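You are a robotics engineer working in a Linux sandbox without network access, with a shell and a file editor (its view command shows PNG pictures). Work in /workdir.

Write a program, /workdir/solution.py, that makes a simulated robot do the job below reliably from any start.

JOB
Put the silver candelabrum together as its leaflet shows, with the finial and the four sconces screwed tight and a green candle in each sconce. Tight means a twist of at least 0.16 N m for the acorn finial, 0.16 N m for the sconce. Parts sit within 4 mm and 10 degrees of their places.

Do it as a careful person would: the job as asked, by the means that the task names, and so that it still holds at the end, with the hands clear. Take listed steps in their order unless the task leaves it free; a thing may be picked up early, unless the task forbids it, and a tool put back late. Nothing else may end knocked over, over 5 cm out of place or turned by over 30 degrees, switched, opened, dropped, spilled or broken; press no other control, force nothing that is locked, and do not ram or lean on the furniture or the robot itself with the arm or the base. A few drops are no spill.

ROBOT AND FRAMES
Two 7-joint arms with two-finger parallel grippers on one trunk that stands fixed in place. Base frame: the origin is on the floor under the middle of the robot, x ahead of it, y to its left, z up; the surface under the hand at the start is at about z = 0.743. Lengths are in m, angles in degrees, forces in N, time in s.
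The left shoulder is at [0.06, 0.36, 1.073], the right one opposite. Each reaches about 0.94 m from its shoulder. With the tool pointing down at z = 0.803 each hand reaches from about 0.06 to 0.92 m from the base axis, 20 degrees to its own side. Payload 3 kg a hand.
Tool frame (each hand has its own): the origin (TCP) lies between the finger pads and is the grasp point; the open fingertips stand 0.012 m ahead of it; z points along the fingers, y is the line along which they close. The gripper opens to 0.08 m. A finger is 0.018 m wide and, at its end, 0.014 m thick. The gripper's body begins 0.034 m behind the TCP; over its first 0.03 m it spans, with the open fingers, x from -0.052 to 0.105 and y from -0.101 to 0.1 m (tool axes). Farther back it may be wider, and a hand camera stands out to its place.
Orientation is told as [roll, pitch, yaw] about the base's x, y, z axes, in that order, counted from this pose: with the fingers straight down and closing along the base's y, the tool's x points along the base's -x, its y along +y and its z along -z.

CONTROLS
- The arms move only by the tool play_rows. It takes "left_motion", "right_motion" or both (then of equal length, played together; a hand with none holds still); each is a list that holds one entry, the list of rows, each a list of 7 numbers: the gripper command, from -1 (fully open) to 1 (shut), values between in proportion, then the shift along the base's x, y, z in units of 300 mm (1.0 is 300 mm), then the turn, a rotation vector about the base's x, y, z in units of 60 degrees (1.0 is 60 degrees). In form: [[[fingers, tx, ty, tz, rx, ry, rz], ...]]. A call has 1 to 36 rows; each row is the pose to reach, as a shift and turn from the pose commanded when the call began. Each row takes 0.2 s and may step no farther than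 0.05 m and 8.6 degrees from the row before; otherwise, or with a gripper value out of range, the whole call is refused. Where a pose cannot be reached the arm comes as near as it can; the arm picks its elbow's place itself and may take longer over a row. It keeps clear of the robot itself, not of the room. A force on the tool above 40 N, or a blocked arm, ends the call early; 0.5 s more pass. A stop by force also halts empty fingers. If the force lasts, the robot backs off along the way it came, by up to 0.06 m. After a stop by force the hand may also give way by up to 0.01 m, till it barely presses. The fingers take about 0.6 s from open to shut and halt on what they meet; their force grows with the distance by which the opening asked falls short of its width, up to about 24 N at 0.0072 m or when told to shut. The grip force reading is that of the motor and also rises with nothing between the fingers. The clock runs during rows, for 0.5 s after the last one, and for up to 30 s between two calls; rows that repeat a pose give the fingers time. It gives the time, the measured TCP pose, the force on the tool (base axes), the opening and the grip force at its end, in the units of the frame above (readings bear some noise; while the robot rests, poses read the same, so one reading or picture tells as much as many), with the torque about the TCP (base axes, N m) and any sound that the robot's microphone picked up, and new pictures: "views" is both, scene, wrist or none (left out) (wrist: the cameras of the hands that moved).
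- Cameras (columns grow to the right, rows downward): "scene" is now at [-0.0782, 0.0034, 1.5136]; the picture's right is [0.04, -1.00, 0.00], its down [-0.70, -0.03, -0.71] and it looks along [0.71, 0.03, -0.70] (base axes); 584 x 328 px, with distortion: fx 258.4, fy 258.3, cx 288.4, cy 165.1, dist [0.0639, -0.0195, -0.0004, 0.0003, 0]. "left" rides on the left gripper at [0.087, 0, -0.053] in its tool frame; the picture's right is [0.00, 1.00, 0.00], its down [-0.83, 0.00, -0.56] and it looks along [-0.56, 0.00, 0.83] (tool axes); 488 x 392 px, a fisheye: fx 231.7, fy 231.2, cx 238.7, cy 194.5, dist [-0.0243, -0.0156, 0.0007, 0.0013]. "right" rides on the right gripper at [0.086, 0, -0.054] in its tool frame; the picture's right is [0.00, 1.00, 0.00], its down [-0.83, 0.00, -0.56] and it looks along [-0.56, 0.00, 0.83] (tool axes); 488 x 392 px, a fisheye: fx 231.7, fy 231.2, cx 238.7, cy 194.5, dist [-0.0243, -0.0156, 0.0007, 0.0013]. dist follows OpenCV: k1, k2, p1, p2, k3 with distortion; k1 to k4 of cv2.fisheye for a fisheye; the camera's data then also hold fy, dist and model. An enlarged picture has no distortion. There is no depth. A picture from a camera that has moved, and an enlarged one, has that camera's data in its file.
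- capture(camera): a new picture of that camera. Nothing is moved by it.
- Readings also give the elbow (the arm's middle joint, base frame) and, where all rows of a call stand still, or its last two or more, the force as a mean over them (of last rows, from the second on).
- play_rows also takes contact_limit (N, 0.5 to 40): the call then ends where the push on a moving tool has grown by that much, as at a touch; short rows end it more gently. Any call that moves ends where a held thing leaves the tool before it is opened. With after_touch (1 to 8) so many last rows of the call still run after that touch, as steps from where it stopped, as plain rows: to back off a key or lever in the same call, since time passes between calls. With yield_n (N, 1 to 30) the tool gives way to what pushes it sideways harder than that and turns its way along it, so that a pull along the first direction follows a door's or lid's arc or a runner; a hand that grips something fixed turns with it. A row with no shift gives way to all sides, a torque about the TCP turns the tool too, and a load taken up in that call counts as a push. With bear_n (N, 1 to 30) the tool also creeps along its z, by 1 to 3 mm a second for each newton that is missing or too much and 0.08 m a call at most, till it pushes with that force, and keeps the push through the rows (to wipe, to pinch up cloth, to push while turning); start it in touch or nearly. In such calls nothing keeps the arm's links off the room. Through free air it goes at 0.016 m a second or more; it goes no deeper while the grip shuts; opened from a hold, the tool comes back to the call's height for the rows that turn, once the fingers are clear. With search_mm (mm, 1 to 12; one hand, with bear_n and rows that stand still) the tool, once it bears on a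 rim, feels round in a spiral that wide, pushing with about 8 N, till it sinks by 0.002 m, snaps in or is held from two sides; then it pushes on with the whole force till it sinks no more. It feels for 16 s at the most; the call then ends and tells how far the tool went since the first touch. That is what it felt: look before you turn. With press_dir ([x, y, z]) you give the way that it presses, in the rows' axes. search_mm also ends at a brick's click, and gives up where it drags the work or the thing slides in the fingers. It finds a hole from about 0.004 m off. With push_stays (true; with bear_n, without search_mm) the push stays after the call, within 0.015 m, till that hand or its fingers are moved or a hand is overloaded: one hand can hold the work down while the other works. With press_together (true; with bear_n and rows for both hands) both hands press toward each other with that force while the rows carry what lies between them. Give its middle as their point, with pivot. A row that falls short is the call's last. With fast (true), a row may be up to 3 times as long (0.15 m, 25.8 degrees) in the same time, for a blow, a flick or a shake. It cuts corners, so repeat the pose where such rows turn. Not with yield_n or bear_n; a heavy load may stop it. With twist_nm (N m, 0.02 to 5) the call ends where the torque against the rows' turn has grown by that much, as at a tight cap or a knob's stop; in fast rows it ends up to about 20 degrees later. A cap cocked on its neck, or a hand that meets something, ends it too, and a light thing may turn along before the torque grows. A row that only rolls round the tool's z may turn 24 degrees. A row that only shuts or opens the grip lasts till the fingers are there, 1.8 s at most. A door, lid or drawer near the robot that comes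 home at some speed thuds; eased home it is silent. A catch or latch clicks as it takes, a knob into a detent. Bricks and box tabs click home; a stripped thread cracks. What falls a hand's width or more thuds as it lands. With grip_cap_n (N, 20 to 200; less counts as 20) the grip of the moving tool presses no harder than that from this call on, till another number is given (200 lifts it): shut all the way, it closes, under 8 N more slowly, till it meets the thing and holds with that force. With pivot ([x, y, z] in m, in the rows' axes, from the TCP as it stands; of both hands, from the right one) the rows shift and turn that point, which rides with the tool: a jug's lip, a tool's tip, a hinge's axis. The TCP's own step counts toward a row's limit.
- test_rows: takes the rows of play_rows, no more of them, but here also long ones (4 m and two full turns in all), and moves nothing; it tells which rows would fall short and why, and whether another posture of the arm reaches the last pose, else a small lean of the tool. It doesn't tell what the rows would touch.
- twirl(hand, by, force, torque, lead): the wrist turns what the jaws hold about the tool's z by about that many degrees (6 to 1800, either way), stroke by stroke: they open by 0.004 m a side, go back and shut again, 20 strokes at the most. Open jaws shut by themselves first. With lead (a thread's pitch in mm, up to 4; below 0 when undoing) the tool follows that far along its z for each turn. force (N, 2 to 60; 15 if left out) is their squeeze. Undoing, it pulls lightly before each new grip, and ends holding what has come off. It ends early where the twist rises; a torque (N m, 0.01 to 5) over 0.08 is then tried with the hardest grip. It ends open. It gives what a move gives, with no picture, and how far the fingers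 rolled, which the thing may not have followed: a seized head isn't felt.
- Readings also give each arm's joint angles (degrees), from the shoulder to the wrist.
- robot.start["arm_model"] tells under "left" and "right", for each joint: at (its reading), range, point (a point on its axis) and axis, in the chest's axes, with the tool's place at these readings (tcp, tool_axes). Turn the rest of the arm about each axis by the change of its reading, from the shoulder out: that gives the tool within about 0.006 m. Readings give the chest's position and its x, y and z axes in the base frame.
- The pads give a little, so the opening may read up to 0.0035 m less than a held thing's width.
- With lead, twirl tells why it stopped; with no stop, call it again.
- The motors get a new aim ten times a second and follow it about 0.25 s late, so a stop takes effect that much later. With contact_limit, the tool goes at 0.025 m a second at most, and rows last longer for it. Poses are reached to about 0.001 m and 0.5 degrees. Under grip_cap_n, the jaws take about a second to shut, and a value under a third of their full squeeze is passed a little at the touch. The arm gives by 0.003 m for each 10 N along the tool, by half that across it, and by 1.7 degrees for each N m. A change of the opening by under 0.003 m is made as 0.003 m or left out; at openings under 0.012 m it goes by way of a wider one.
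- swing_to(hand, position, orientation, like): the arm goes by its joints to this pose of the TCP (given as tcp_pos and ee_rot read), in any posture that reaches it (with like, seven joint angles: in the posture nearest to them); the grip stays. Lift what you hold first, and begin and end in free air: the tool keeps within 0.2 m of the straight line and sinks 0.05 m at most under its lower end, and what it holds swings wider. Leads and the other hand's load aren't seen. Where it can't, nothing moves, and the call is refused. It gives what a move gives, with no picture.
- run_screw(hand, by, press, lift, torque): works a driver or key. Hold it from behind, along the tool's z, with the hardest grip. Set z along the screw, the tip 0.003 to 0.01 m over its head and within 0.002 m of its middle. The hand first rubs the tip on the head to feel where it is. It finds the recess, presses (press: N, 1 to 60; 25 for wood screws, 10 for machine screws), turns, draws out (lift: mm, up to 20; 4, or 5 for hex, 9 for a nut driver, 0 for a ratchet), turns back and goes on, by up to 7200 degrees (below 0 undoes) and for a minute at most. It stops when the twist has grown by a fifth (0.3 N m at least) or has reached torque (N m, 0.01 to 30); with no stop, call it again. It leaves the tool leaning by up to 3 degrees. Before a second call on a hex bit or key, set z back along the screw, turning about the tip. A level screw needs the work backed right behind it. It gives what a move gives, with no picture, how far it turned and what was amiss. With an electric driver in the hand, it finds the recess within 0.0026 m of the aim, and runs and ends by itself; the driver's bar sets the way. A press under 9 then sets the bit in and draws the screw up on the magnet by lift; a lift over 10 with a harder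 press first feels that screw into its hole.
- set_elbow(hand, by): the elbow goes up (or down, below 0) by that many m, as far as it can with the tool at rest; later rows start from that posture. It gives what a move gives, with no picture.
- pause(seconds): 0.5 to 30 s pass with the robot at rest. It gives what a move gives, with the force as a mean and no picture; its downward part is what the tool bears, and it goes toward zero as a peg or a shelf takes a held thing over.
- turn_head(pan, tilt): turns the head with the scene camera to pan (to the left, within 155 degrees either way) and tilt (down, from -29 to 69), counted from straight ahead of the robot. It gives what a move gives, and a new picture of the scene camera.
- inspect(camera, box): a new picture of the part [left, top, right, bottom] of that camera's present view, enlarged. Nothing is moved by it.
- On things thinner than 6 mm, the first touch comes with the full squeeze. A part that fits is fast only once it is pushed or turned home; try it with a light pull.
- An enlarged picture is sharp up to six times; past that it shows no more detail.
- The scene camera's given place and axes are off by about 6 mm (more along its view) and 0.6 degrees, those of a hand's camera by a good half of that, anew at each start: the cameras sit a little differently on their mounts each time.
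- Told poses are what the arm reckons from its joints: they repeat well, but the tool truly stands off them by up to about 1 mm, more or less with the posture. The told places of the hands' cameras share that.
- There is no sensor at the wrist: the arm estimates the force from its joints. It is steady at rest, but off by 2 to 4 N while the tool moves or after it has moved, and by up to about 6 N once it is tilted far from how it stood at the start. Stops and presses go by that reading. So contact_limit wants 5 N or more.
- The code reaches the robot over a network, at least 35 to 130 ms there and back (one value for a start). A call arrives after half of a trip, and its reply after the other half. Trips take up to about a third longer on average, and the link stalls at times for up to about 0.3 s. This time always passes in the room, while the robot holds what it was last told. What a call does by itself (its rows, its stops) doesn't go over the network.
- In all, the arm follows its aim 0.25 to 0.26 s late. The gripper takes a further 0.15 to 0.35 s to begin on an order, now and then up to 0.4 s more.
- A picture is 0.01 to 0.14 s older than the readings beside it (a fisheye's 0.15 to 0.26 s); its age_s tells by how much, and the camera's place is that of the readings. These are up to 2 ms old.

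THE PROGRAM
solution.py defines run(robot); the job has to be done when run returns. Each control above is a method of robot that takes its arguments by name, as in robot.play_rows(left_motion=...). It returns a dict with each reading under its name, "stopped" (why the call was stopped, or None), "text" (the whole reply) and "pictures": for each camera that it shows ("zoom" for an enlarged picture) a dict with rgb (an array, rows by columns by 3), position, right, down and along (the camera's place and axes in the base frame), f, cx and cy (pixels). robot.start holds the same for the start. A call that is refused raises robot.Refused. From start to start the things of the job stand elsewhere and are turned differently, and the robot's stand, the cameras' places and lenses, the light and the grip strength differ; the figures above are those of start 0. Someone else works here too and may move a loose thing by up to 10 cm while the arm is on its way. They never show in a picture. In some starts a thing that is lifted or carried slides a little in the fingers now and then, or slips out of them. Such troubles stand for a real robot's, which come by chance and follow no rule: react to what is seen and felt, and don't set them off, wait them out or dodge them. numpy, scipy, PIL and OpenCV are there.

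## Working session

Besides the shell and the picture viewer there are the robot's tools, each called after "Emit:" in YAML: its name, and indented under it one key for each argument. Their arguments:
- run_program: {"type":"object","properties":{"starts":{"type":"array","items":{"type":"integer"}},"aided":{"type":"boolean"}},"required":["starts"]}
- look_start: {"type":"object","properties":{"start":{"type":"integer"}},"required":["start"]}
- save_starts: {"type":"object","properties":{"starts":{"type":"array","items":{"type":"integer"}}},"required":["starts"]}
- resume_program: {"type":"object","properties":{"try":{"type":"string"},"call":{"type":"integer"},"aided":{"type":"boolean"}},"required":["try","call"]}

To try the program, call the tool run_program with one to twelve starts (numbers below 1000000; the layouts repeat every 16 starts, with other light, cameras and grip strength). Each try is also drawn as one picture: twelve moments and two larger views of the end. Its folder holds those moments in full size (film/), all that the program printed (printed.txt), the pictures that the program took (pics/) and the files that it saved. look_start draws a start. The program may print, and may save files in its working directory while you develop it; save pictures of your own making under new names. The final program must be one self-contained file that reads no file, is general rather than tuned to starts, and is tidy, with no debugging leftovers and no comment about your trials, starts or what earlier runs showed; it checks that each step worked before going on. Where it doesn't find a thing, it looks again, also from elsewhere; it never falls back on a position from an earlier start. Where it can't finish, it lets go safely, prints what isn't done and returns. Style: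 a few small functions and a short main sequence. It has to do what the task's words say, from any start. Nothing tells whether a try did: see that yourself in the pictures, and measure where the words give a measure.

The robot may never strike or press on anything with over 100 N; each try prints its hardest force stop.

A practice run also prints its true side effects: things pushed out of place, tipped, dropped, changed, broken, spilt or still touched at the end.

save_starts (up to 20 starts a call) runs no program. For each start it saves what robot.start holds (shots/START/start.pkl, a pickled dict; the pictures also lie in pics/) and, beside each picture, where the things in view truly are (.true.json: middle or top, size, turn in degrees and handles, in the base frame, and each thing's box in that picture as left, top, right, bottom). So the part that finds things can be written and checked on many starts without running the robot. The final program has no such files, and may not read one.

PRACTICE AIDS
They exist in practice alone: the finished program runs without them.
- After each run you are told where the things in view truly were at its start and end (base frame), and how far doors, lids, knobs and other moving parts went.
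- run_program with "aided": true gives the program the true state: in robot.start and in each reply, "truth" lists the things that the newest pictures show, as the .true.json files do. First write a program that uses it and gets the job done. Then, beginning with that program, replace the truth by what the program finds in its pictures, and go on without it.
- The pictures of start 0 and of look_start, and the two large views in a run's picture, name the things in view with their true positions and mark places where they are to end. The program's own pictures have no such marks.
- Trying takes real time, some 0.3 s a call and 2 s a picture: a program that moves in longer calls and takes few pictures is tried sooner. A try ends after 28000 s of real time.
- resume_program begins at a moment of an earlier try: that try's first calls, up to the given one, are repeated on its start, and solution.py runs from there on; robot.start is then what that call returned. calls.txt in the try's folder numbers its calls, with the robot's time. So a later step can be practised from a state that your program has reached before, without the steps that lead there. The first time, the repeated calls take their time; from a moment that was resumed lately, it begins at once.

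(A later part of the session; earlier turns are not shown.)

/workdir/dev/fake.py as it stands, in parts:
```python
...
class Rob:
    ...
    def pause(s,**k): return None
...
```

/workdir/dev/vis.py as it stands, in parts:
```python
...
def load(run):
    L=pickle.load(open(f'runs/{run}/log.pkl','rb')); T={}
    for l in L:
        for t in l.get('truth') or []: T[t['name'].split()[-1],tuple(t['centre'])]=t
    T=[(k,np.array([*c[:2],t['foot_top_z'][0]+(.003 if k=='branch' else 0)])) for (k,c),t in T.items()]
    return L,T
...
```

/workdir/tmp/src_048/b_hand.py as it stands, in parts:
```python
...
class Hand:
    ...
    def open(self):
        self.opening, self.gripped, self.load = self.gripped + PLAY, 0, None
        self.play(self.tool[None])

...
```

```bash
cd /workdir && cat src/a_vision.py src/c_table.py
```

```text
"""Puts the silver candelabrum together.

The main hand surveys the table, carries the foot to a clear spot and fits every part there, in the leaflet's order.
Parts that it cannot take as they stand are first brought closer by either hand.
Poses are 4 x 4 transforms in metres; the measures of parts and hands are in millimetres, angles in degrees.
"""
from collections import namedtuple
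from contextlib import suppress
from dataclasses import dataclass
from itertools import product

import cv2
import numpy as np
from numpy.linalg import inv, norm
from scipy import ndimage
from scipy.optimize import least_squares
from scipy.spatial.transform import Rotation

MM = 0.001
UP = np.array([0.0, 0.0, 1.0])
TIGHT = 0.17  # N m: the twist asked for, with a margin
PLAY = 16  # how much wider than a part the fingers open
HOVER = 85  # how far above a grip the hand stops to look

# ---------------------------------------------------------------- the parts

STUDS = 60.1 * np.array([(1, 1), (1, -1), (-1, -1), (-1, 1)])
ARMS = [(*stud * share, 11, 47 * share) for stud in STUDS for share in (0.35, 0.6, 0.8, 1)]

# How many there are; the height and width of the grip; the height of the seat above the table, and how far the part
# slides to get there; the outline that marks the seat, and its height; cylinders (x, y, radius, top) round the part.
Kind = namedtuple('Kind', 'count grip width level depth mark mark_level bulk')
KINDS = {
    'foot': Kind(1, 113, 9.5, 0, 0, None, 0, [(0, 0, 60, 20), (0, 0, 35, 30), (0, 0, 6, 141)]),
    'stem': Kind(1, 44, 38, 30, 96, 'rod', 0, [(0, 0, 20, 70)]),
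    'branch': Kind(1, 28, 29, 100, 26, 'stem', 30, [(0, 0, 15, 30)] + ARMS),
    'finial': Kind(1, 13.5, 25, 136, 5, 'hub', 100, [(0, 0, 13, 38)]),
    'pan': Kind(4, 13.5, 46.5, 136, 11, 'stud', 136, [(0, 0, 24, 10)]),
    'sconce': Kind(4, 28, 30, 141, 6, 'pan', 136, [(0, 0, 16, 38)]),
    'candle': Kind(4, 76, 20, 154, 22, 'sconce', 138, [(0, 0, 10, 106)]),
}
THREAD_TURNS = {'finial': 6, 'sconce': 3}
# A toppled part: the height of its base's middle, its tilt, and the lean from which it rights itself.
LYING = {'stem': (14.7, 84, 12), 'finial': (12.6, 90, 20), 'sconce': (14.3, 89, 15), 'candle': (10, 90, 4)}

# An edge point is (x, y, z) of a centre, radius, angle, lean of the surface, how it follows the viewer, and sign.
FIXED, RING, FLANK = range(3)


def ring(r, z, sign, arc=180, count=32, side=0, lean=0):
    """Edge points of a level circle, or of its arc toward the viewer; sign is 1 where the inside is the brighter."""
    angles = np.radians(side + arc * (np.arange(count) * 2 + 1 - count) / count)
    return [(0, 0, z, r, angle, lean, RING, sign) for angle in angles]


def flank(low, high, sign, count=4):
    """Edge points on both sides of the silhouette of a cone between two (radius, height) points."""
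    slope = (high[0] - low[0]) / (high[1] - low[1])
    points = np.linspace(low, high, 2 * count + 1)[1::2]
    return [(0, 0, z, r, side, slope, FLANK, sign) for r, z in points for side in (-1, 1)]


def square(half, z, sign):
    """Edge points of a level square."""
    return [(-t * np.sin(angle), t * np.cos(angle), z, half, angle, 0, FIXED, sign)
            for angle in np.radians([0, 90, 180, 270]) for t in np.linspace(-0.8, 0.8, 6) * half]


def patch(*profile):
    """Edge points around a bright stretch of a lying part, given by (radius, height) points."""
    points = ring(*profile[0], 1, 70, 6, lean=20) + ring(*profile[-1], 1, 70, 6, lean=-20)
    for low, high in zip(profile, profile[1:]):
        points += flank(low, high, 1, round((high[1] - low[1]) ** 0.5))
    return points


COLLARS = [(*stud, 36, 11, angle, 0, FIXED, 1) for stud in STUDS for angle in np.radians(range(0, 360, 20))]
EDGES = {
    'table': [(0, y, 0, 0, 0, 0, FIXED, 0) for y in range(-1200, 350, 10)],
    'foot': ring(59.5, 7.8, 1, count=40) + ring(46, 16, 1),
    'rod': ring(46, 16, 1, count=16) + ring(15, 30, 1, count=16) + square(4, 126, -1),
    'stem': ring(14, 70, 1) + ring(6.1, 70, -1),
    'square': square(4, 96, 0),
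    'hub': ring(13, 30, 1) + square(4.4, 30, -1),
    'branch': ring(13, 30, 1) + square(4.4, 30, -1) + COLLARS,
    'stud': ring(11, 0, 1),
    'finial': ring(12.6, 14, 1, 100, 20) + ring(10.5, 16, -1, 80, 20),
    'pan': ring(24, 10, 1, count=48) + ring(3.75, 2, -1, count=16),
    'sconce': ring(16, 38, 1) + ring(11.95, 38, -1),
    'candle': flank((10, 35), (10, 92), 1, 8) + flank((10, 92), (4, 100), 1, 6) + ring(10, 92, 1, 80, 10, 180),
    'lying stem': patch((11, -2), (6, 13), (12, 34), (16, 48), (14, 55)) + patch((9, 65), (7, 70)),
    'lying finial': patch((9, -1), (10, 14)) + patch((5, 17), (8, 23), (2, 34)),
    'lying sconce': patch((6, 0), (5, 6)) + patch((2, 15), (8, 19), (11, 39)),
    'lying candle': patch((10, 0), (10, 90), (4, 100)),
}
EDGES = {name: np.array(rows) * [MM, MM, MM, MM, 1, 1, 1, 1] for name, rows in EDGES.items()}


@dataclass(eq=False)
class Part:
    """A part of the candelabrum; its frame lies in the middle of its base, with z along its axis."""
    kind: str
    frame: np.ndarray
    fitted: bool = False
    waiting: bool = False  # for other parts to be moved out of the way
    awkward: bool = False  # It lies, and may be gripped at any angle that gets it out into the open.

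    @property
    def size(self):
        return KINDS[self.kind]

    @property
    def gape(self):
        return self.size.width + PLAY + 20 * self.awkward


class Mishap(Exception):
    """A step did not go as it should."""


def require(condition, complaint):
    if not condition:
        raise Mishap(complaint)


# ---------------------------------------------------------------- geometry

def pose(place=(0, 0, 0), turn=(0, 0, 0)):
    """Rigid transforms from shifts (m) and rotation vectors (degrees)."""
    frame = np.tile(np.eye(4), np.broadcast_shapes(np.shape(place), np.shape(turn))[:-1] + (1, 1))
    frame[..., :3, :3] = Rotation.from_rotvec(np.array(turn, float), degrees=True).as_matrix()
    frame[..., :3, 3] = place
    return frame


def carry(frame, points):
    """Transforms rows of points."""
    return points @ np.swapaxes(frame[..., :3, :3], -1, -2) + frame[..., None, :3, 3]


def raised(frame, height):
    return pose(height * MM * UP) @ frame


def toppled(kind):
    """The pose of a part that lies with its middle over the origin."""
    height, tilt, _ = LYING[kind]
    return pose(np.array([-KINDS[kind].bulk[0][3] / 2, 0, height]) * MM, [0, tilt, 0])


def lies(frame):
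    return bool(np.any(frame[..., 2, 2] < 0.7))


def attitude_of(kind, frame):
    """The pose at the origin of a part that stands or lies, as it does in this frame."""
    return toppled(kind) if lies(frame) else pose()


def turn_of(frame):
    return Rotation.from_matrix(frame[..., :3, :3]).as_rotvec(degrees=True)


def yaw_of(frame):
    return np.degrees(np.arctan2(-frame[..., 0, 1], frame[..., 1, 1]))


def bearing(way):
    return np.degrees(np.arctan2(way[..., 1], way[..., 0]))


def wrap(angle, period=360):
    return (angle + period / 2) % period - period / 2


def apart(one, other):
    """The distance between the origins of frames, in mm."""
    return norm(one[..., :3, 3] - other[..., :3, 3], axis=-1) / MM


# ---------------------------------------------------------------- seeing

class Picture:
    """An undistorted picture; fix corrects the pose that is told for its camera."""

    def __init__(self, shot, fix=np.eye(4)):
        self.told = pose(shot['position'])
        self.told[:3, :3] = np.column_stack([shot['right'], shot['down'], shot['along']])
        self.camera = self.told @ fix
        self.f, self.centre = shot['f'], np.array([shot['cx'], shot['cy']])
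        self.logs = np.log(shot['rgb'].astype(np.float32) + 8)
        tint = cv2.GaussianBlur(self.logs[..., 0] - self.logs[..., 2], (0, 0), 1)
        self.gaudy = np.float32(abs(tint - np.median(tint)) > 0.6)

    def pixels(self, points):
        seen = carry(inv(self.camera), points)
        return self.centre + self.f * seen[..., :2] / np.maximum(seen[..., 2:], MM)

    def sample(self, image, points):
        """The values of an image of this view at rows of points in the room."""
        pixels = self.pixels(points).astype(np.float32)
        return cv2.remap(image, pixels, None, cv2.INTER_LINEAR, borderValue=[np.nan] * 4)

    def blot(self, part):
        """Blots a known part out, so that it is not taken for another."""
        for bottom, top, radius in zip(cylinders(part.kind, part.frame, 0)[0], *cylinders(part.kind, part.frame)):
            width = int(2 * radius * MM * self.f / norm(top - self.camera[:3, 3])) + 1
            cv2.line(self.logs, *self.pixels(np.array([bottom, top])).astype(int).tolist(), [np.nan] * 3, width)

    def slopes(self, name, blur):
        """Gradients, levelled off at 1: of the greenness for wax, and for silver of the brightness of plain things."""
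        wax = 'candle' in name
        shade = self.logs @ np.float32([-2, 2, 0] if wax else [0, 0.4, 0.6])
        slope = np.dstack(np.gradient(cv2.GaussianBlur(shade, (0, 0), blur))[::-1])
        if not wax and name != 'table':
            slope[cv2.GaussianBlur(self.gaudy, (0, 0), blur + 1) > 0.15] = 0
        return slope / (norm(slope, axis=2, keepdims=True) + np.float32(0.1 / np.hypot(blur, 1)))

    def match(self, name, frames, slopes):
        """For each pose of an outline, how strongly its edges show in sum, and how many are in view."""
        x, y, z, r, angle, lean, style, sign = EDGES[name].T
        ex, ey, ez = np.einsum('nij,ni->jn', frames[:, :3, :3], self.camera[:3, 3] - frames[:, :3, 3])[..., None]
        graze = np.where(style == FLANK, (r + lean * (ez - z)) / np.hypot(ex, ey), 0)
        angle = np.where(style == FLANK, angle * np.arccos(np.clip(graze, -1, 1)), angle)
        angle = angle + (style != FIXED) * np.arctan2(ey, ex)
        cos, sin = np.cos(angle), np.sin(angle)
        x, y = x + r * cos, y + r * sin
        lean = np.where((style == FLANK) | (lean != 0), lean, (cos * (ex - x) + sin * (ey - y)) / (ez - z))
        outward = np.dstack([cos, sin, -lean]) @ np.swapaxes(frames[:, :3, :3], 1, 2) @ self.camera[:3, :2]
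        slope = self.sample(slopes, carry(frames, np.dstack([x, y, z + 0 * x])))
        fall = -(slope * outward).sum(2) / norm(outward, axis=2)
        shown = (abs(graze) < 1) & np.isfinite(fall)
        return np.where(sign == 0, abs(fall), sign * fall).sum(1, where=shown), shown.sum(1)


def outline(kind, frame):
    return 'lying ' + kind if lies(frame) else kind


def middle_of(name, frames):
    return carry(frames, EDGES[name][:, :3].mean(0)[None])[..., 0, :]


def edges_in(pictures, name, blur):
    return [(picture, picture.slopes(name, blur)) for picture in pictures]


def rate(views, name, frames):
    """How well poses of an outline agree with (picture, slopes) pairs, from 0 to 1."""
    total, count = np.sum([picture.match(name, frames, slopes) for picture, slopes in views], axis=0)
    return total / np.maximum(count, 0.6 * len(EDGES[name]))


def refine(pictures, name, guess, across, up=0, turn=0, lean=0):
    """The best pose of an outline within so many mm and degrees from a guess, and its rating."""
    dice = np.random.default_rng(0)
    spread = np.array([across, across, up, lean, lean, turn], float)
    pivot = pose(middle_of(name, guess))
    scale = MM * pictures[0].f / norm(pivot[:3, 3] - pictures[0].camera[:3, 3])
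    pixels, finest = max(across, up) * scale, max(1, 1.3 * scale * ('lying' in name or name == 'foot'))
    count = int(np.clip(pixels ** 2 * (1 + turn / 20) * (1 + lean), 300, 8000))
    moves = np.vstack([0 * spread, dice.uniform(-1, 1, (count, 6)) * spread])
    for blur in np.geomspace(max(pixels / 20, 1.2 * finest), finest, 4):
        views = edges_in(pictures, name, blur)
        for _ in range(3):
            frames = pivot @ pose(moves[:, :3] * MM, moves[:, 3:]) @ inv(pivot) @ guess
            scores = rate(views, name, frames)
            best = np.argsort(-scores)[:20]
            steps = moves[best] - moves[best[0]]
            steps = np.vstack([steps, dice.normal(size=(300, 20)) @ steps * dice.uniform(0, 0.3, (300, 1))])
            moves = np.clip(moves[best[0]] + steps, -spread, spread)
    return frames[best[0]], scores[best[0]]


def fit(pictures, name, guess, across, up=0, turn=0, propped=False):
    """Refines a guess. A lying part is also tried end for end, and one that may be propped on something askew."""
    guesses = [guess]
    if lies(guess):
        attitude = toppled(name.split()[-1])
        guesses.append(guess @ inv(attitude) @ pose(turn=180 * UP) @ attitude)
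    hits = [refine(pictures, name, guess, across, up, turn) for guess in guesses]
    if propped:
        askew = [refine(pictures, name, raised(frame, 5), 12, 8, turn, 16) for frame, _ in hits]
        hits += [(frame, score - 0.09) for frame, score in askew]
    return max(hits, key=lambda hit: hit[1])


def solve_mount(pictures, points):
    """The correction of a camera's mount that brings the sightings of one point together, the point and the misfit."""
    told = np.array([picture.told for picture in pictures])
    seen = carry(inv([picture.camera for picture in pictures]), points[:, None])[:, 0]
    rays = seen / norm(seen, axis=1, keepdims=True)

    def misfit(x):
        errors = (carry(inv(told @ pose(x[:3] * MM, x[3:6])), points[:1] + x[6:] * MM)[:, 0] - seen) / MM
        errors -= 0.8 * rays * (errors * rays).sum(1, keepdims=True)
        return np.r_[errors.ravel(), 0.05 * x[:3], 0.4 * x[3:6]]

    best = least_squares(misfit, np.zeros(9))
    return pose(best.x[:3] * MM, best.x[3:6]), points[0] + best.x[6:] * MM, abs(best.fun[:-6]).max()


# ---------------------------------------------------------------- the table and what stands on it

LEVEL = 0.74  # m: about the height of the table
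CELL = 3
IN_RACK, ON_RACK = 5, 24  # how high a candle stands in a hole of its rack, and on top of it
ANY_TILT = [0, 10, 20, 28, 35, 40, 45, 50]
RIGHTING_TILT = -26
FITTING_TILTS = {'candle': [0, 8, 16], 'foot': [0, 10, 20, 28]}
# The costs of a grip that is good enough, that needs a part moved first, and that may touch what must stay.
GOOD, DETOUR, GRAZE = 8, 100, 500


def cylinders(kind, frames, end=1):
    """The upright cylinders that bound a part: the middles of their tops (end 0: their bottoms), and their radii."""
    x, y, radii, top = np.array(KINDS[kind].bulk, float).T
    if lies(frames) and kind in LYING:
        axis = carry(frames, np.outer([0.1, 0.5, 0.9], top * MM * UP))
        return axis + (2 * end - 1) * radii * MM * UP, np.repeat(radii, 3)
    return carry(frames, np.column_stack([x, y, end * top]) * MM), radii


def room_around(part, points):
    """How far (mm) points of the table lie from a part's footprint."""
    tops, radii = cylinders(part.kind, part.frame)
    return (norm(points[..., None, :2] - tops[:, :2], axis=-1) / MM - radii).min(-1)


def near_edge(start):
    """The direction and the distance (mm) of the table's near edge, from the first picture."""
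    picture, pan = Picture(start['pictures']['scene']), start['head pan, tilt'][0]
    yaws, distances = np.mgrid[pan - 32:pan + 32, 420:630:2].reshape(2, -1)
    edges = pose(LEVEL * UP, np.outer(yaws, UP)) @ pose(np.outer(distances, [MM, 0, 0]))
    best = rate([(picture, picture.slopes('table', 1))], 'table', edges).argmax()
    return yaws[best], distances[best]


class Table:
    """What is known of the table: where it is bare, where the parts are, and how a hand can get at them."""

    def __init__(self, heading, distance):
        self.axes = pose(turn=heading * UP)
        x, y = np.mgrid[distance - 10:1100:CELL, -920:560:CELL] * MM
        self.grid = carry(self.axes, np.dstack([x, y, 0 * x]))
        self.level = LEVEL
        self.bare, self.heights = np.ones(x.shape, bool), np.zeros(x.shape)
        self.parts, self.former, self.phantoms, self.backdrop = [], [], [], []
        self.dice = np.random.default_rng(0)
        self.vary(0)

    def vary(self, tries):
        """After setbacks, grips are chosen more freely, and by turns parts are taken to lie awkwardly or propped up."""
        self.whim, self.awkward, self.propped = 0.2 * tries, tries % 4 >= 2, tries % 4 == 3

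    def at(self, chart, points):
        """The values of a chart of the table under some points."""
        cells = ((points - self.grid[0, 0]) @ self.axes[:3, :2]) / (CELL * MM)
        return ndimage.map_coordinates(chart, np.moveaxis(cells, -1, 0), order=0)

    def inland(self, points):
        """How far (mm) points lie inside the bare wood."""
        return self.at(CELL * ndimage.distance_transform_edt(np.pad(self.bare, 1))[1:-1, 1:-1], points)

    def loose(self, kind):
        return [part for part in self.parts if part.kind == kind and not part.fitted]

    def add(self, part):
        """Notes a part, in place of the least certain one of its kind if there would be too many."""
        spare = [other for other in self.parts if other.kind == part.kind][part.size.count - 1:]
        self.parts = [other for other in self.parts if other not in spare] + [part]
        return part

    def chart(self, pictures):
        """Maps by colour where the wood is bare, and how high the leaflets and other foreign things stand."""
        colours = np.array([picture.sample(cv2.GaussianBlur(picture.logs, (0, 0), 1.5), self.grid + self.level * UP)
                            for picture in pictures]) @ np.array([[1, -1, 0], [-1, 2, -1], [0, 1, 0]]).T
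        red, yellow, bright = np.moveaxis(colours - np.nanmedian(colours, axis=(0, 1, 2)), 3, 0)
        wood = ((abs(red) < 0.12) & (abs(yellow) < 0.08) & (bright < 0.55)).any(0)
        pale = ((bright > 0.45) & (red < -0.06) & (yellow < 0.1)).any(0)
        grey = (np.fmax.reduce(red) < -0.075) & (np.fmin.reduce(yellow) < 0.08)
        patches, _ = ndimage.label(ndimage.binary_opening(grey, iterations=2))
        widths = CELL * np.array([0] + [ys.stop - ys.start for _, ys in ndimage.find_objects(patches)])
        paper = np.maximum.accumulate(widths[patches] > 200)
        silver = ndimage.binary_fill_holes(wood) & ndimage.binary_dilation(pale, iterations=3)
        wax = ndimage.binary_dilation(np.fmin.reduce(yellow) > 0.8, iterations=2)
        self.bare = ndimage.binary_opening(ndimage.median_filter(wood | silver | wax, 5) & ~paper, iterations=3)
        foreign = np.maximum.accumulate(self.bare) & ~self.bare
        self.heights = np.where(paper, 2.75 * CELL * paper.cumsum(0), 22 * foreign)

    def candidates(self, kind, lying, near):
        """Poses all over the table, or near a frame, in which a part might stand or lie beside the known parts."""
        step = 1 + lying
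        area = ndimage.binary_dilation(self.bare, iterations=15)
        places = self.grid[::step, ::step][area[::step, ::step]] + self.level * UP
        for part in self.parts:
            places = places[room_around(part, places) > 7]
        frames = pose(places if near is None else places[norm(places - near[:3, 3], axis=1) < 0.14])
        if lying:
            frames = frames[:, None] @ pose(turn=np.outer(range(0, 360, 24), UP)) @ toppled(kind)
        return frames.reshape(-1, 4, 4)

    def doubts(self, kind, frames):
        """What speaks against poses of a part: that they are off the bare wood, or were mistaken before."""
        lying, name = lies(frames), outline(kind, frames)
        doubts = np.interp(self.inland(middle_of(name, frames)), [0, 10], [0.25, 0]) * (name != 'candle')
        if lying and self.backdrop:  # No part lies at first, so what looked like one even then is something else.
            doubts += np.maximum(rate(edges_in(self.backdrop, name, 2), name, frames), 0)
        for part in {*self.former, *self.phantoms}:
            if part.kind == kind and lies(part.frame) == lying:
                doubts[apart(frames, part.frame) < 20] += 0.1 if part in self.phantoms else -0.1 * (not lying)
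        return doubts

    def search(self, pictures, kind, count, lying=False, propped=False, near=None):
        """The likeliest poses of so many more parts of a kind, with their ratings."""
        frames, found = self.candidates(kind, lying, near), []
        name, (blur, across, turn) = outline(kind, frames), (2.4, 8, 20) if lying else (1.2, 4, 45 * (kind == 'branch'))
        for part, picture in product(self.parts, pictures):
            picture.blot(part)
        views = edges_in(pictures, name, blur)
        scores = np.hstack([rate(views, name.replace('branch', 'hub'), some) for some in np.array_split(frames, 100)])
        likely = np.argsort(-scores)[:12000]
        frames, scores = frames[likely], scores[likely] - self.doubts(kind, frames[likely])
        for _ in range(count + 4):
            frame = frames[scores.argmax()]
            scores[apart(frames, frame) < 22] = -1
            frame, score = fit(pictures, name, self.racked(pictures, name, frame), across, 0, turn, propped)
            if all(apart(frame, other) > 15 for other, _ in found):
                found.append((frame, score - self.doubts(kind, frame[None])[0]))
        return sorted(found, key=lambda hit: -hit[1])[:count]

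    def racked(self, pictures, name, frame):
        """Lifts the pose of a candle that stands in or on the rack to its true height."""
        if name == 'candle' and self.at(ndimage.uniform_filter(1.0 * self.bare, 15), frame[None, :3, 3]) < 0.45:
            frame = fit(pictures, name, raised(frame, 10), 6, 18)[0]
            frame[2, 3] = self.level + (ON_RACK if frame[2, 3] > self.level + 16 * MM else IN_RACK) * MM
        return frame

    def find_parts(self, pictures):
        """Adds the missing parts: first those that plainly stand there, then the best guesses, standing or lying."""
        def missing(kind):
            return KINDS[kind].count - sum(part.kind == kind for part in self.parts)

        order = ('foot', 'pan', 'sconce', 'branch', 'stem', 'candle', 'finial')
        for kind in filter(missing, order):
            hits, sure = self.search(pictures, kind, missing(kind)), {'foot': 0.4, 'candle': 0.65}.get(kind, 0.55)
            self.parts += [Part(kind, frame) for frame, score in hits if score > sure]
        for kind in order:
            for _ in range(missing(kind)):
                hits = [self.search(pictures, kind, 1, lying, self.propped)[0] for lying in {False, kind in LYING}]
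                frame, score = max(hits, key=lambda hit: hit[1])
                if score < 0.28:
                    self.phantoms = [part for part in self.phantoms if part.kind != kind]
                    break
                self.parts.append(Part(kind, frame, awkward=self.awkward and lies(frame)))
        self.backdrop = self.backdrop or pictures

    def gaps(self, hand, tools, opening, parts):
        """The clearance (mm) of a hand and its load in each pose from the foreign things, and from some parts."""
        points, sizes = hand.shape(tools, opening)
        heights = self.at(ndimage.grey_dilation(self.heights, 3), points)
        gaps = [np.where(heights > 0, (points[..., 2] - self.level) / MM - heights + 5, np.inf).min(1)]
        for part in parts:
            tops, radii = cylinders(part.kind, part.frame)
            x, y, z = np.moveaxis(points[:, :, None] - tops, 3, 0) / MM
            gaps.append(np.maximum(np.hypot(x, y) - radii - sizes[:, None], z).min((1, 2)))
        return np.array(gaps)

    def clearance(self, hand, tools):
        return self.gaps(hand, tools, hand.opening, [part for part in self.parts if part is not hand.load]).min()

    def choose(self, hand, tools, part):
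        """The best of some poses for a hand at a part: its cost, the pose, and the loose parts in its way."""
        costs = np.maximum(hand.strain(tools), hand.strain(raised(tools, HOVER)))
        tools, costs = tools[np.isfinite(costs)], costs[np.isfinite(costs)]
        if not len(tools):
            return np.inf, None, []
        others = [other for other in self.parts if other is not part and apart(other.frame, tools[0]) < 400]
        gaps = self.gaps(hand, tools, part.gape, others)
        tolls = [GRAZE] + [np.inf if other.fitted else GRAZE if other.waiting else DETOUR for other in others]
        costs += 20 / np.clip(gaps.min(0), 4, 25) + np.where(gaps.T < 4, tolls, 0).sum(1)
        costs += 2 * np.arccos(np.clip(-tools[:, 2, 2], -1, 1))
        costs += abs(wrap(yaw_of(tools) - bearing(tools[:, :3, 3] - hand.shoulder))) / 300
        costs[gaps[0] < -20] = np.inf
        best = (costs + self.whim * self.dice.random(len(costs))).argmin()
        blockers = [other for other, gap in zip(others, gaps[1:, best]) if gap < 4 and not other.waiting]
        return costs[best], tools[best], blockers

    def grip(self, hand, part, final, frame=None):
        """The best way to take a part where it is or might be; a final grip serves to fit it, or to right it."""
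        frame = part.frame if frame is None else frame
        attitude = attitude_of(part.kind, frame)
        yaws, tilts = turns(part.kind), FITTING_TILTS.get(part.kind, [0]) if final else ANY_TILT
        if lies(frame) and final:
            yaws, tilts = [180], [RIGHTING_TILT]
        elif lies(frame):
            skew = part.awkward * (30 if part.kind in ('stem', 'candle') else 90)
            yaws, tilts = yaws[abs(wrap(yaws, 180)) <= skew], [-24, -12] + ANY_TILT
        yaws, tilts = np.reshape(np.meshgrid(yaws, tilts), (2, -1))
        height = part.size.grip + 4 * part.awkward * np.sign(part.size.bulk[0][3] / 2 - part.size.grip)
        tools = tool_pose(carry(attitude, height * MM * UP[None]), yaws, tilts)
        lowest = 1.5 + 12 * np.cos(np.radians(tilts)) + 9 * abs(np.sin(np.radians(tilts)))
        tools[:, 2, 3] = np.maximum(tools[:, 2, 3], lowest * MM)
        tools[tilts > 40, :2, 3] -= 5 * MM * tools[tilts > 40, :2, 2]
        return self.choose(hand, frame @ inv(attitude) @ tools, part)

    def spots(self, attitude, count=40000):
        """Poses for a part anywhere on the bare wood."""
        places, yaws = self.dice.choice(self.grid[self.bare], count), self.dice.uniform(0, 360, count)
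        return pose(places + self.level * UP, np.outer(yaws, UP)) @ attitude

    def room(self, part, frames):
        """The room (mm) round a part in each pose: to the edge of the bare wood, and to the other parts."""
        tops, radii = cylinders(part.kind, frames)
        rooms = [room_around(other, tops) - 70 * other.fitted for other in self.parts if other is not part]
        return np.min([self.inland(tops), np.min(rooms, axis=0)] - radii, axis=2)


def turns(kind):
    """The turns about its axis at which a part can be gripped or set on."""
    return np.arange(0, 360, 90 if kind == 'branch' else 7.5)
```

```bash
cd /workdir && cat dev/ctx.sh; sed -n 300,318p runs/053_start52011/calls.txt | cut -c1-400; cat dev/hooks.py
```

```text
#!/bin/sh
awk -v a=$2 -v b=$3 '{n=substr($1,2)+0; if(n>=a&&n<=b) print}' /workdir/runs/$1/trace.txt | grep -v 'STOP play_rows ose now' | cut -c1-${4:-170}
300 581.0 s play_rows
301 582.2 s play_rows
302 582.3 s inspect
303 586.9 s play_rows
304 589.6 s play_rows
305 590.8 s play_rows
306 594.5 s play_rows
307 594.6 s inspect
308 595.8 s play_rows
309 600.0 s play_rows
310 601.1 s play_rows
311 602.8 s play_rows
312 603.9 s play_rows
313 605.0 s play_rows
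314 606.1 s pause
315 607.2 s play_rows
316 608.3 s pause
317 610.0 s play_rows
318 614.6 s play_rows


# ================================================================ development hooks
import pickle, time, sys
np.set_printoptions(suppress=True, linewidth=200)
LOG=[]; ST=dict(n=0,t=0,truth=None,pic=0,quiet=0)
def say(*a): print(f"[{ST['n']} {ST['t']:.0f}s]",*a,file=TRACE,flush=True)
class Spy:
    def __init__(s,robot): s.r=robot; s.start=robot.start; s.Refused=robot.Refused
    def __getattr__(s,name):
        f=getattr(s.r,name)
        def call(**k):
            ST['n']+=1; r=f(**k); ST['t']=r.get('time_s',ST['t'])
            if 'time_s' in r and 'left_tcp_pos' in r: 
                ST['last']=r; h=k.get('hand') or ('left' if 'left_motion' in k else 'right')
                print(ST['n'],name[:5],h[0],np.round(r[h+'_tcp_pos'],3),np.round(r[h+'_ee_rot']).astype(int),np.round(r[h+'_joint angles']).astype(int),r[h+'_ft_force'],r[h+'_grip_width'],file=JOINTS,flush=True)
            if name=='inspect': ST['truth']=r.get('truth'); ST['pic']+=1; r['pictures']['zoom']['no']=ST['pic']
            if name=='twirl': say('  twirl',r.get('fingers rolled'),r['right_moment'],r['right_ft_force'],r['right_tcp_pos'])
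            if 'search_mm' in k: say('  SEARCH',[l for l in r['text'].split('\n') if not l.startswith(('left','right','chest','head','time'))])
            if r.get('stopped') and 'torque asked' not in r['stopped']: say('  STOP',name,r['stopped'][-60:] if 'force' not in r['stopped'] else r['stopped'],r['left_ft_force'],r['right_ft_force'])
            if r.get('heard'): say('  HEARD',r['heard'])
            return r
        return call
def hook(cls,name):
    def deco(g):
        f=getattr(cls,name); setattr(cls,name,lambda *a,**k:g(f,*a,**k))
    return deco
@hook(Picture,'__init__')
def _(f,s,shot,*a): f(s,shot,*a); s.no=shot.get('no')
def true_error(name,frame):
    kind={'collar':'foot','rod':'foot','hub':'branch'}.get(name,name.split()[-1])
    if kind=='stud': return ''
    T=[t for t in ST['truth'] or [] if t['name'].split()[-1]==kind]
    if not T: return ''
    c=carry(frame,UP[None]*MM*{'foot':70.5,'stem':35,'branch':22,'finial':19,'pan':5,'sconce':19,'candle':50}[kind])[0]
    t=min(T,key=lambda t:norm(t['centre']-c))
    return f"err {((c-t['centre'])/MM).round(1)} tilt {t['tilt']}"
_fit=fit
def fit(pictures,name,guess,spread,*a,**k):
    frame,score=_fit(pictures,name,guess,spread,*a,**k)
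    if not ST['quiet']:
        p=pictures[0]; LOG.append(dict(no=p.no,name=name,guess=guess,frame=frame,score=score,camera=p.camera,told=p.told,f=p.f,centre=p.centre,spread=spread,axes=a,truth=ST['truth'],by=sys._getframe(1).f_code.co_name))
        if LOG[-1]['by']!='calibrate': say(f"  #{p.no} {name} {score:.2f} d {((frame-guess)[:3,3]/MM).round(1)} {norm(turn_of(frame@inv(guess))):.1f}",true_error(name,frame))
    return frame,score
_solve=solve_mount
def solve_mount(*a):
    r=_solve(*a); say('  mount',(r[0][:3,3]/MM).round(1),turn_of(r[0]).round(2),r[1].round(4),round(r[2],2)); return r
@hook(Table,'search')
def _(f,*a,**k):
    ST['quiet']=1
    try: return f(*a,**k)
    finally: ST['quiet']=0
@hook(Table,'chart')
def _(f,s,P):
    f(s,P); LOG.append(dict(name='chart',pics=[dict(no=p.no,camera=p.camera,told=p.told,f=p.f,centre=p.centre) for p in P],level=s.level,bare=s.bare,heights=s.heights,axes=s.axes,edge=s.grid[0,0]@s.axes[:3,0]/MM+10,parts=[(p.kind,p.frame) for p in s.parts]))
@hook(Job,'survey')
def _(f,s):
    f(s); z=[t['foot_top_z'][0] for t in s.robot.start.get('truth',[]) if 'foot' in t['name']]
    say('SURVEY',round(s.table.level,4),z,len(s.table.parts),' '.join(f"{'L'*lies(p.frame)}{p.kind[:2]}{p.frame[:2,3].round(3)}" for p in s.table.parts if not p.fitted))
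@hook(Job,'approach')
def _(f,s,part,*a):
    h,t=f(s,part,*a); say(f"PICK {h.side} {part.kind} {t[:3,3].round(3)} y{wrap(yaw_of(t)-bearing(t[:3,3]-h.shoulder)):.0f} t{np.degrees(np.arccos(min(1,-t[2,2]))):.0f}"); return h,t
@hook(Job,'find_spot')
def _(f,*a): r=f(*a); say('SPOT',r[:3,3].round(3)); return r
@hook(Job,'insert')
def _(f,s,hand,seat):
    try: return f(s,hand,seat)
    finally: say('INSERT',hand.load.kind,(((hand.tool@hand.hold)-seat)[:3,3]/MM).round(1),ST['last'][hand.side+'_ft_force'],'w',round(hand.width,1))
@hook(Hand,'move')
def _(f,s,target,*a,**k):
    r=f(s,target,*a,**k)
    if not r: say('  SHORT',s.side,target[:3,3].round(3),((s.tool-target)[:3,3]/MM).round(1),turn_of(inv(target)@s.tool).round(1),ST['last'][s.side+'_joint angles'])
    return r
@hook(Mishap,'__init__')
def _(f,s,*a): f(s,*a); say('MISHAP',*a)
_run=run
def run(robot):
    global TRACE,JOINTS
    JOINTS=open('joints.txt','w')
    TRACE=open('trace.txt','w')
    try: _run(Spy(robot))
    finally: pickle.dump(LOG,open('log.pkl','wb'))
def held(s,tag):
    name={'branch':'hub'}.get(s.load.kind,s.load.kind); g=s.tool@s.hold; p=s.view(name,g,14)
    LOG.append(dict(no=p.no,name=name,guess=g,frame=g,score=0,camera=p.camera,told=p.told,f=p.f,centre=p.centre,tool=s.tool,truth=ST['truth'],by=tag))
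    say(f"  #{p.no} {tag} {name}",true_error(name,g),'w',round(s.width,1))
@hook(Hand,'twist')
def _(f,s,a,**k): r=f(s,a,**k); ST['turned']=r; return r
@hook(Hand,'open')
def _(f,s):
    t,w=s.torque,s.width; f(s)
    if ST.pop('turned',0)>0: ST['tw'].append(f"{t-s.torque:.2f}/{w:.1f}")
@hook(Job,'tighten')
def _(f,s,h,part):
    k=part.kind; ST['tw']=[]; p=h.tcp
    try: f(s,h,part)
    finally: say('TIGHT',k,len(ST['tw']),((h.tcp-p)/MM).round(1),' '.join(ST['tw']))
@hook(Hand,'play')
def _(f,s,tools,**k):
    b=s.tool
    try: return f(s,tools,**k)
    finally: LOG.append(dict(name='play',n=ST['n'],side=s.side,before=b,target=tools[-1],got=s.tool,k=k,stop=s.stopped))
@hook(Hand,'unwind')
def _(f,s):
    j=s.joints; f(s)
    if abs(j[2])>90 or j[3]<25 or abs(j[0])>160: say('SWING',s.side,j,s.joints)
@hook(Job,'seated')
def _(f,s,k,seat):
    n=len(LOG); r=f(s,k,seat); say('SEATED',k,r is not None,*[f"{l['score']:.2f}" for l in LOG[n:] if 'score' in l]); return r
@hook(Job,'overview')
def _(f,s): ST['all']={}; return f(s)
@hook(Hand,'look')
def _(f,*a):
    r=f(*a)
    for t in ST['truth'] or []: ST.setdefault('all',{})[tuple(t['centre'])]=t
    return r
@hook(Job,'survey')
def _(f,s):
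    f(s); T=[t for t in ST['all'].values() if t['name'].split()[-1] in KINDS]
    if not T: return
    mid=lambda p:carry(p.frame,UP[None]*MM*max(b[3] for b in p.size.bulk)/2)[0]
    near=lambda p,t:p.kind==t['name'].split()[-1] and norm(mid(p)-t['centre'])<.014
    for t in T:
        m=[p for p in s.table.parts if near(p,t)]
        if not m or t['tilt']>4: say('ODD',t['name'].split()[-1],t['centre'][:2],'z',round((t['centre'][2]-s.table.level)*1e3),'tilt',t['tilt'],['missed','standing','lying'][len(m) and 1+lies(m[0].frame)],f"#{ST['pic']}")
    for p in s.table.parts:
        if not any(near(p,t) for t in T): say('PHANTOM','L'*lies(p.frame)+p.kind,mid(p)[:2].round(3))
```

```bash
cd /workdir && awk '$1>=304 && $1<=318' runs/053_start52011/joints.txt; python3 - <<'E'
import pickle,numpy as np
np.set_printoptions(suppress=True,precision=4)
L=pickle.load(open('runs/053_start52011/log.pkl','rb'))
for l in L:
    if l['name']=='play' and 306<=l['n']<=314: print(l['n'],l['before'][:3,3],l['target'][:3,3],l['got'][:3,3],l['k'],l['stop'][:90])
E
sed -n 1,12p runs/053_start52011/trace.txt | cut -c1-400; sed -n 57,80p runs/053_start52011/trace.txt | cut -c1-200
```

```text
304 play_ r [ 0.895 -0.103  0.914] [   0   35 -158] [   2   62   23   62  -27   26 -174] [1.3, -0.2, -0.9] 0.0622
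305 play_ r [ 0.895 -0.103  0.914] [   0   35 -158] [   2   62   23   62  -27   25 -174] [0.9, 0.4, -0.9] 0.0622
306 play_ r [ 0.895 -0.103  0.846] [   0   35 -157] [   4   69   22   58  -28   22 -174] [-0.5, -0.3, 1.6] 0.0622
308 play_ r [ 0.895 -0.104  0.846] [   0   35 -157] [   3   69   22   58  -28   22 -174] [-0.2, 0.4, 1.4] 0.0622
309 play_ r [ 0.895 -0.104  0.768] [   0   35 -158] [   6   82   22   46  -28   21 -177] [0.1, 0.6, 4.0] 0.0622
310 play_ r [ 0.895 -0.104  0.769] [   0   35 -158] [   6   81   20   47  -28   20 -175] [1.6, 0.9, 4.8] 0.0622
311 play_ r [ 0.896 -0.104  0.766] [  -1   35 -158] [   6   83   22   45  -28   21 -177] [0.0, 0.5, 11.1] 0.062
312 play_ r [ 0.894 -0.105  0.759] [   0   35 -158] [   6   83   21   45  -28   21 -176] [-1.0, 2.5, 3.0] 0.0619
313 play_ r [ 0.894 -0.104  0.759] [   0   35 -158] [   6   83   21   45  -28   21 -176] [-0.9, 1.7, 1.1] 0.0379
314 pause r [ 0.894 -0.104  0.759] [   0   35 -158] [   6   83   21   45  -28   21 -176] [-0.8, 2.0, 1.1] 0.0379
315 play_ r [ 0.895 -0.105  0.76 ] [   0   35 -158] [   6   83   21   44  -28   21 -177] [-1.1, 1.6, 0.2] 0.0629
316 pause r [ 0.895 -0.105  0.76 ] [   0   35 -158] [   6   83   21   44  -28   21 -177] [-1.0, 1.7, 0.3] 0.0629
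317 play_ r [ 0.894 -0.105  0.914] [   0   35 -158] [   2   62   24   62  -28   26 -173] [0.4, 1.4, -0.3] 0.0629
318 play_ r [ 0.668 -0.466  1.046] [ 0 10 49] [  4  16 -13 100  -5  69 -56] [0.9, 2.4, -0.4] 0.0629
306 [ 0.8951 -0.1029  0.9137] [ 0.895 -0.103  0.846] [ 0.8947 -0.1032  0.8463] {'contact_limit': 9} 
308 [ 0.8947 -0.1032  0.8463] [ 0.8947 -0.104   0.8463] [ 0.8946 -0.1045  0.8462] {} 
309 [ 0.8946 -0.1045  0.8462] [ 0.8947 -0.104   0.767 ] [ 0.8953 -0.1037  0.7685] {'contact_limit': 9} 
310 [ 0.8953 -0.1037  0.7685] [ 0.8947 -0.104   0.7685] [ 0.8947 -0.1039  0.7689] {} 
311 [ 0.8947 -0.1039  0.7689] [ 0.8947 -0.104   0.761 ] [ 0.8957 -0.1044  0.7662] {'contact_limit': 9} 
312 [ 0.8957 -0.1044  0.7662] [ 0.8947 -0.104   0.761 ] [ 0.8938 -0.1046  0.7592] {'contact_limit': 9} stopped in row 3 (right hand): the force on the tool passed its limit at 70 N (the reading
313 [ 0.8938 -0.1046  0.7592] [ 0.8938 -0.1046  0.7592] [ 0.8936 -0.1045  0.7592] {} 
[18 26s]   SHORT right [ 0.665 -0.032  0.91 ] [-18.3  -9.6   0.6] [-0.2 -0.2 -0.1] [21.6, 65.2, 17.7, 38.5, -13.5, 112.5, 4.5]
[29 39s]   mount [1.  2.1 6.6] [-0.32  0.4  -0.35] [ 0.6345 -0.0499  0.7525] 0.25
[29 39s] SURVEY 0.7445 [0.744] 16 fo[ 0.775 -0.01 ] pa[ 0.635 -0.049] pa[ 0.688 -0.131] pa[ 0.776 -0.132] pa[ 0.895 -0.103] sc[ 0.761 -0.21 ] sc[ 0.675 -0.194] sc[ 0.857 -0.212] sc[ 0.547 -0.174] br[0.836 0.169] st[0.589 0.034] ca[ 0.819 -0.291] ca[ 0.758 -0.286] ca[ 0.7  -0.28] ca[ 0.64  -0.275] fi[0.716 0.107]
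[33 71s]   #13 foot 0.72 d [ 0.  -0.4  0. ] 0.0 err [-0.7  0.2 -0. ] tilt 0
[33 71s] PICK right foot [ 0.775 -0.011  0.857] y-4 t0
[39 82s] SPOT [ 0.594 -0.557  0.744]
[40 84s]   SHORT right [ 0.775 -0.01   1.004] [-4.  -2.6  0.9] [-0. -0. -0.] [29.4, 58.6, -8.8, 37.2, 7.4, 84.4, 1.2]
[51 107s]   #14 foot 0.60 d [-0.   0.8  0. ] 0.0 err [ 0.3  0.2 -0. ] tilt 0
[56 116s]   #15 stem 0.81 d [-0.3 -0.9  0. ] 0.0 err [-0.3 -1.   0.5] tilt 0
[56 116s] PICK right stem [0.589 0.033 0.788] y1 t0
[66 136s]   #16 rod 0.57 d [-0.3 -0.6  0. ] 10.1 err [ 0.  -0.4 -0. ] tilt 0
[74 158s]   STOP play_rows stopped in row 23 (right hand): the force on the tool changed by as much as was asked; the commanded pose now lies on the row's line, as far along as the tool got [0.5, 1.1, 1.4] [-1.2, 3.4, 2.8]
[312 604s]   STOP play_rows stopped in row 3 (right hand): the force on the tool passed its limit at 70 N (the readings are from after the stop); the commanded pose is now the measured one [-0.2, -0.8
[313 605s] MISHAP the fingers missed the pan
[327 626s] SURVEY 0.7445 [0.744] 16 pa[ 0.862 -0.035] sc[ 0.761 -0.211] sc[ 0.675 -0.194] sc[ 0.546 -0.175] sc[ 0.857 -0.212] ca[ 0.818 -0.292] ca[ 0.758 -0.286] ca[ 0.64  -0.275] ca[ 0.7   -0.281]
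[329 641s]   #41 pan 0.11 d [-1.7  0.3 -0.6] 0.0 err [96.6 71.1 -0.1] tilt 0
[331 644s]   #42 pan 0.11 d [-2.8 -1.2  1.5] 0.0 err [95.5 69.6  2. ] tilt 0
[331 644s] SEATED pan False 0.11 0.11
[335 654s]   #43 pan 0.83 d [-0.3 -0.7  0. ] 0.0 err [0.3 0.4 0.5] tilt 0
[335 654s] PICK right pan [ 0.861 -0.036  0.761] y-180 t35
[341 665s] SPOT [ 0.715 -0.01   0.744]
[355 691s]   #44 pan 0.85 d [-0.7 -0.6  0. ] 0.0 err [-0.1 -0.2  0.5] tilt 0
[355 691s] PICK right pan [ 0.714 -0.01   0.758] y7 t0
[364 709s]   #45 stud 0.82 d [-1.2 -0.7  0. ] 0.0 
[368 719s] INSERT pan [-0.2 -0.2  0.1] [-0.6, 1.1, 3.0] w 45.8
[372 723s]   #46 pan 0.69 d [-0.5 -0.5 -0.6] 0.0 err [-0.4 -0.4 -0.1] tilt 0
[372 723s] SEATED pan True 0.69
[376 730s]   #47 sconce 0.84 d [-0.6 -0.3  0. ] 0.0 err [-1.3 -0.   0.5] tilt 0
[376 730s] PICK right sconce [ 0.546 -0.175  0.772] y-6 t0
[385 749s]   #48 pan 0.43 d [0.6 0.6 0. ] 0.0 err [-1.2  0.2  0.5] tilt 0
[387 752s]   #49 pan 0.43 d [0.6 0.1 0. ] 0.0 err [-1.2 -0.3  0.5] tilt 0
[392 762s]   STOP play_rows stopped in row 4 (right hand): the force on the tool changed by as much as was asked; the commanded pose now lies on the row's line, as far along as the tool got [0.8, -1.4
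[392 762s] INSERT sconce [ 0.6  0.1 -0.7] [-0.3, 2.2, 1.3] w 28.7
[429 827s] TIGHT sconce 11 [ 0.3 -1.4  0.2] -0.01/28.7 -0.10/30.2 -0.10/28.8 -0.07/30.2 0.02/28.8 -0.02/28.8 0.01/28.8 0.08/28.8 0.21/28.8 0.25/28.8 0.38/28.8
[433 832s]   #50 sconce 0.74 d [ 1.6 -3.3 -1.2] 0.0 err [-0.6 -0.  -0.6] tilt 0
[433 832s] SEATED sconce True 0.74
```

```bash
cd /workdir && grep -n -B12 -A22 "MISHAP the sconce is not in its seat" runs/053_start52004/trace.txt | cut -c1-330; grep -n -B8 -A14 "MISHAP the candle does not" runs/053_start52004/trace.txt | cut -c1-330
```

```text
120-[620 1193s] INSERT sconce [ 0.4 -0.3  0.1] [1.7, -1.2, 1.1] w 29.8
121-[663 1275s] TIGHT sconce 13 [ 1.7 -4.4  0.2] 0.04/29.8 -0.10/29.8 0.05/29.5 0.08/30.2 -0.01/28.9 0.00/28.9 0.02/28.9 0.01/28.9 0.00/28.9 0.06/28.9 0.19/28.9 0.32/28.9 0.39/28.9
122-[667 1280s]   #66 sconce 0.78 d [-1.  -4.3 -0.5] 0.0 err [ 0.4  0.5 -0.7] tilt 0
123-[667 1280s] SEATED sconce True 0.78
124-[671 1288s]   #67 sconce 0.61 d [0.5 0.1 0. ] 0.0 err [-0.  -0.2 -0.2] tilt 0
125-[671 1288s] PICK left sconce [0.6   0.35  0.776] y-81 t0
126-[680 1305s]   #68 pan 0.70 d [-0.3  3.1  0. ] 0.0 err [ 0.4  0.4 -0.2] tilt 0
127-[684 1315s] INSERT sconce [-0.2 -0.5 -0.2] [0.9, -2.1, 0.8] w 30.2
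128-[736 1402s] TIGHT sconce 16 [-2.3  0.4 -0.5] 0.02/30.2 0.02/28.9 -0.02/30.2 -0.04/29.5 0.09/29.8 0.02/29.8 0.05/29.6 0.19/29.6 0.24/29.6 0.27/29.8 0.22/30.2 0.13/29.8 0.07/29.3 0.06/28.7 0.27/28.7 0.31/28.7
129-[739 1406s]   #69 sconce 0.09 d [-9.   3.3 -2. ] 0.0 err [ 2.4  0.7 -2.2] tilt 0
130-[741 1409s]   #70 sconce 0.08 d [-9.   3.2  1.4] 0.0 err [2.4 0.6 1.2] tilt 0
131-[741 1409s] SEATED sconce False 0.09 0.08
132:[741 1409s] MISHAP the sconce is not in its seat
133-[744 1415s]   SHORT left [ 0.85  -0.007  1.1  ] [-96.6  44.1   0.3] [-0.2  0.1 -0.2] [17.8, 52.1, 19.0, 36.1, -14.9, 93.5, 61.6]
134-[752 1424s] SURVEY 0.7478 [0.748] 15 sc[0.547 0.292] ca[0.74  0.319] ca[0.689 0.287] ca[0.588 0.224] ca[0.639 0.256]
135-[752 1424s] ODD sconce [0.463, 0.467] z 157 tilt 0 missed #74
136-[754 1446s]   #75 sconce 0.77 d [ 0.5  1.  -0.3] 0.0 err [ 0.8  0.5 -0.5] tilt 0
137-[754 1446s] SEATED sconce True 0.77
138-[783 1486s] TIGHT sconce 9 [ -0.8  -0.3 -84.6] 0.48/29.3 0.49/29.5 0.01/29.8 0.33/30.0 0.39/30.0 0.09/29.6 0.03/29.3 0.19/29.1 0.31/28.9
139-[786 1491s]   #76 sconce 0.76 d [-7.8  2.7 -0.6] 0.0 err [ 0.   0.2 -0.8] tilt 0
140-[786 1491s] SEATED sconce True 0.76
141-[790 1498s]   #77 sconce 0.81 d [0.6 0.  0. ] 0.0 err [-0.  -0.3 -0.2] tilt 0
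142-[790 1498s] PICK left sconce [0.548 0.292 0.776] y-7 t0
143-[797 1511s]   STOP play_rows ng left the tool; the commanded pose is now the measured one [1.4, -0.6, 0.3] [-0.4, 0.8, -1.0]
144-[797 1511s] MISHAP the sconce has slipped
145-[802 1519s]   SHORT left [ 0.839 -0.036  1.1  ] [-97.8  49.7  -0.1] [ 0.1 -0.1 -0. ] [24.8, 50.0, 5.4, 38.5, -4.2, 91.6, 72.0]
146-[810 1527s] SURVEY 0.7478 [0.748] 16 ca[0.74  0.319] ca[0.689 0.287] ca[0.639 0.256] ca[0.588 0.224] Lsc[0.56  0.307]
147-[810 1527s] ODD sconce [0.578, 0.314] z 14 tilt 89 lying #81
148-[813 1550s]   #82 sconce 0.06 d [-0.7  8.   2. ] 0.0 err [-118.1   -9.     4.8] tilt 0
149-[816 1554s]   #83 sconce 0.03 d [ 7.   7.5 -1.5] 0.0 err [-110.4   -9.4    1.2] tilt 0
150-[816 1554s] SEATED sconce False 0.06 0.03
151-[820 1560s]   #84 candle 0.73 d [ 0.3 -0.3  0. ] 0.0 err [ 0.1 -0.6 -0.2] tilt 0
152-[820 1560s] PICK left candle [0.639 0.255 0.829] y10 t0
153-[826 1571s] SPOT [0.656 0.168 0.748]
154-[839 1593s]   #85 lying sconce 0.62 d [-0.6 -0.5  0. ] 0.6 err [-1.7  1.8  0.4] tilt 89
168-[927 1761s]   #89 sconce 0.79 d [ 0.4  2.6 -0.5] 0.0 err [ 0.3  0.1 -0.7] tilt 0
169-[927 1761s] SEATED sconce True 0.79
170-[931 1767s]   #90 candle 0.74 d [ 0.3 -0.3  0. ] 0.0 err [-0.8 -0.5 -0.2] tilt 0
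171-[931 1767s] PICK left candle [0.588 0.224 0.829] y-1 t0
172-[942 1788s]   #91 sconce 0.79 d [-0.3 -2.2  0. ] 0.0 err [ 0.1  0.2 -0.2] tilt 0
173-[946 1796s]   STOP play_rows stopped in row 13 (left hand): the force on the tool changed by as much as was asked; the commanded pose now lies on the row's line, as far along as the tool got [1.3, -0.9, 0.1] [-0.1, 1.2, -0.9]
174-[946 1796s]   SHORT left [0.559 0.606 0.978] [ 0.5 -0.3 25.6] [-0.1  0.  -0.2] [-12.3, 5.8, -14.1, 122.1, 1.6, 52.0, -5.4]
175-[948 1815s]   SEARCH ['the left tool went since the first touch: [0.0002, 0.0002, -0.0029]']
176:[948 1815s] MISHAP the candle does not go on
177-[948 1815s] INSERT candle [ 0.7  0.1 22.3] [1.7, -2.6, 5.3] w 18.4
178-[949 1816s] SPOT [0.491 0.764 0.748]
179-[957 1835s]   STOP play_rows stopped in row 5 (left hand): the force on the tool changed by as much as was asked; the commanded pose now lies on the row's line, as far along as the tool got [1.0, -1.9, 0.0] [1.5, -0.2, -1.7]
180-[957 1835s]   SHORT left [0.491 0.765 0.824] [ 1.1 -0.4 22.8] [-0.4  0.3 -0.2] [-25.0, 27.8, -18.0, 118.0, 13.4, 36.1, -10.8]
181-[964 1849s]   SHORT left [ 0.861 -0.011  1.1  ] [-107.6   50.4    0.3] [0.3 0.1 0. ] [24.2, 48.9, 1.4, 40.2, -0.9, 90.7, 55.6]
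182-[972 1858s] SURVEY 0.7478 [0.748] 16 ca[0.489 0.761] ca[0.656 0.167] ca[0.74  0.319] ca[0.689 0.287]
183-[974 1865s]   #96 candle 0.11 d [2.8 3.  0.2] 0.0 err [  71.5 -154.3  153.9] tilt 0
184-[976 1868s]   #97 candle 0.05 d [-2.4  3.4  1.5] 0.0 err [  66.3 -153.9  155.3] tilt 0
185-[976 1868s] SEATED candle False 0.11 0.05
186-[981 1875s]   #98 candle 0.76 d [0.5 1.8 0. ] 0.0 err [-0.1  0.1 -0.2] tilt 0
187-[981 1875s] PICK left candle [0.49  0.763 0.824] y2 t0
188-[990 1890s]   #99 sconce 0.79 d [-0.5  0.5  0. ] 0.0 err [ 0.1  0.2 -0.2] tilt 0
189-[994 1900s] INSERT candle [ 0.7 -0.2 -0.1] [-0.4, -0.1, 0.7] w 19.6
190-[998 1905s]   #100 candle 0.63 d [ 1.1  0.2 -2. ] 0.0 err [ 0.2  0.4 -2.2] tilt 0
```

```bash
cd /workdir && cp solution.py tmp/solution_053clean.py && python3 - <<'E'
import pickle
s=pickle.load(open('shots/300/start.pkl','rb'))
for j in s['arm_model']['right']['joints'] if isinstance(s['arm_model']['right'],dict) and 'joints' in s['arm_model']['right'] else s['arm_model']['right']: print(j)
E
cat > solution.py <<'E'
def run(robot):
    r=robot.start
    print(r['right_tcp_pos'],r['right_ft_force'],r['right_moment'],r['right_joint angles'])
    r=robot.pause(seconds=1)
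    print(r['text'])
    r=robot.capture(camera='right')
    for t in r.get('truth',[]): print(t['name'],t['centre'],t.get('tilt'))
    robot.capture(camera='scene')
    robot.capture(camera='left')
E
```

```text
at
range
point
axis
slides
tcp
tool_axes
```

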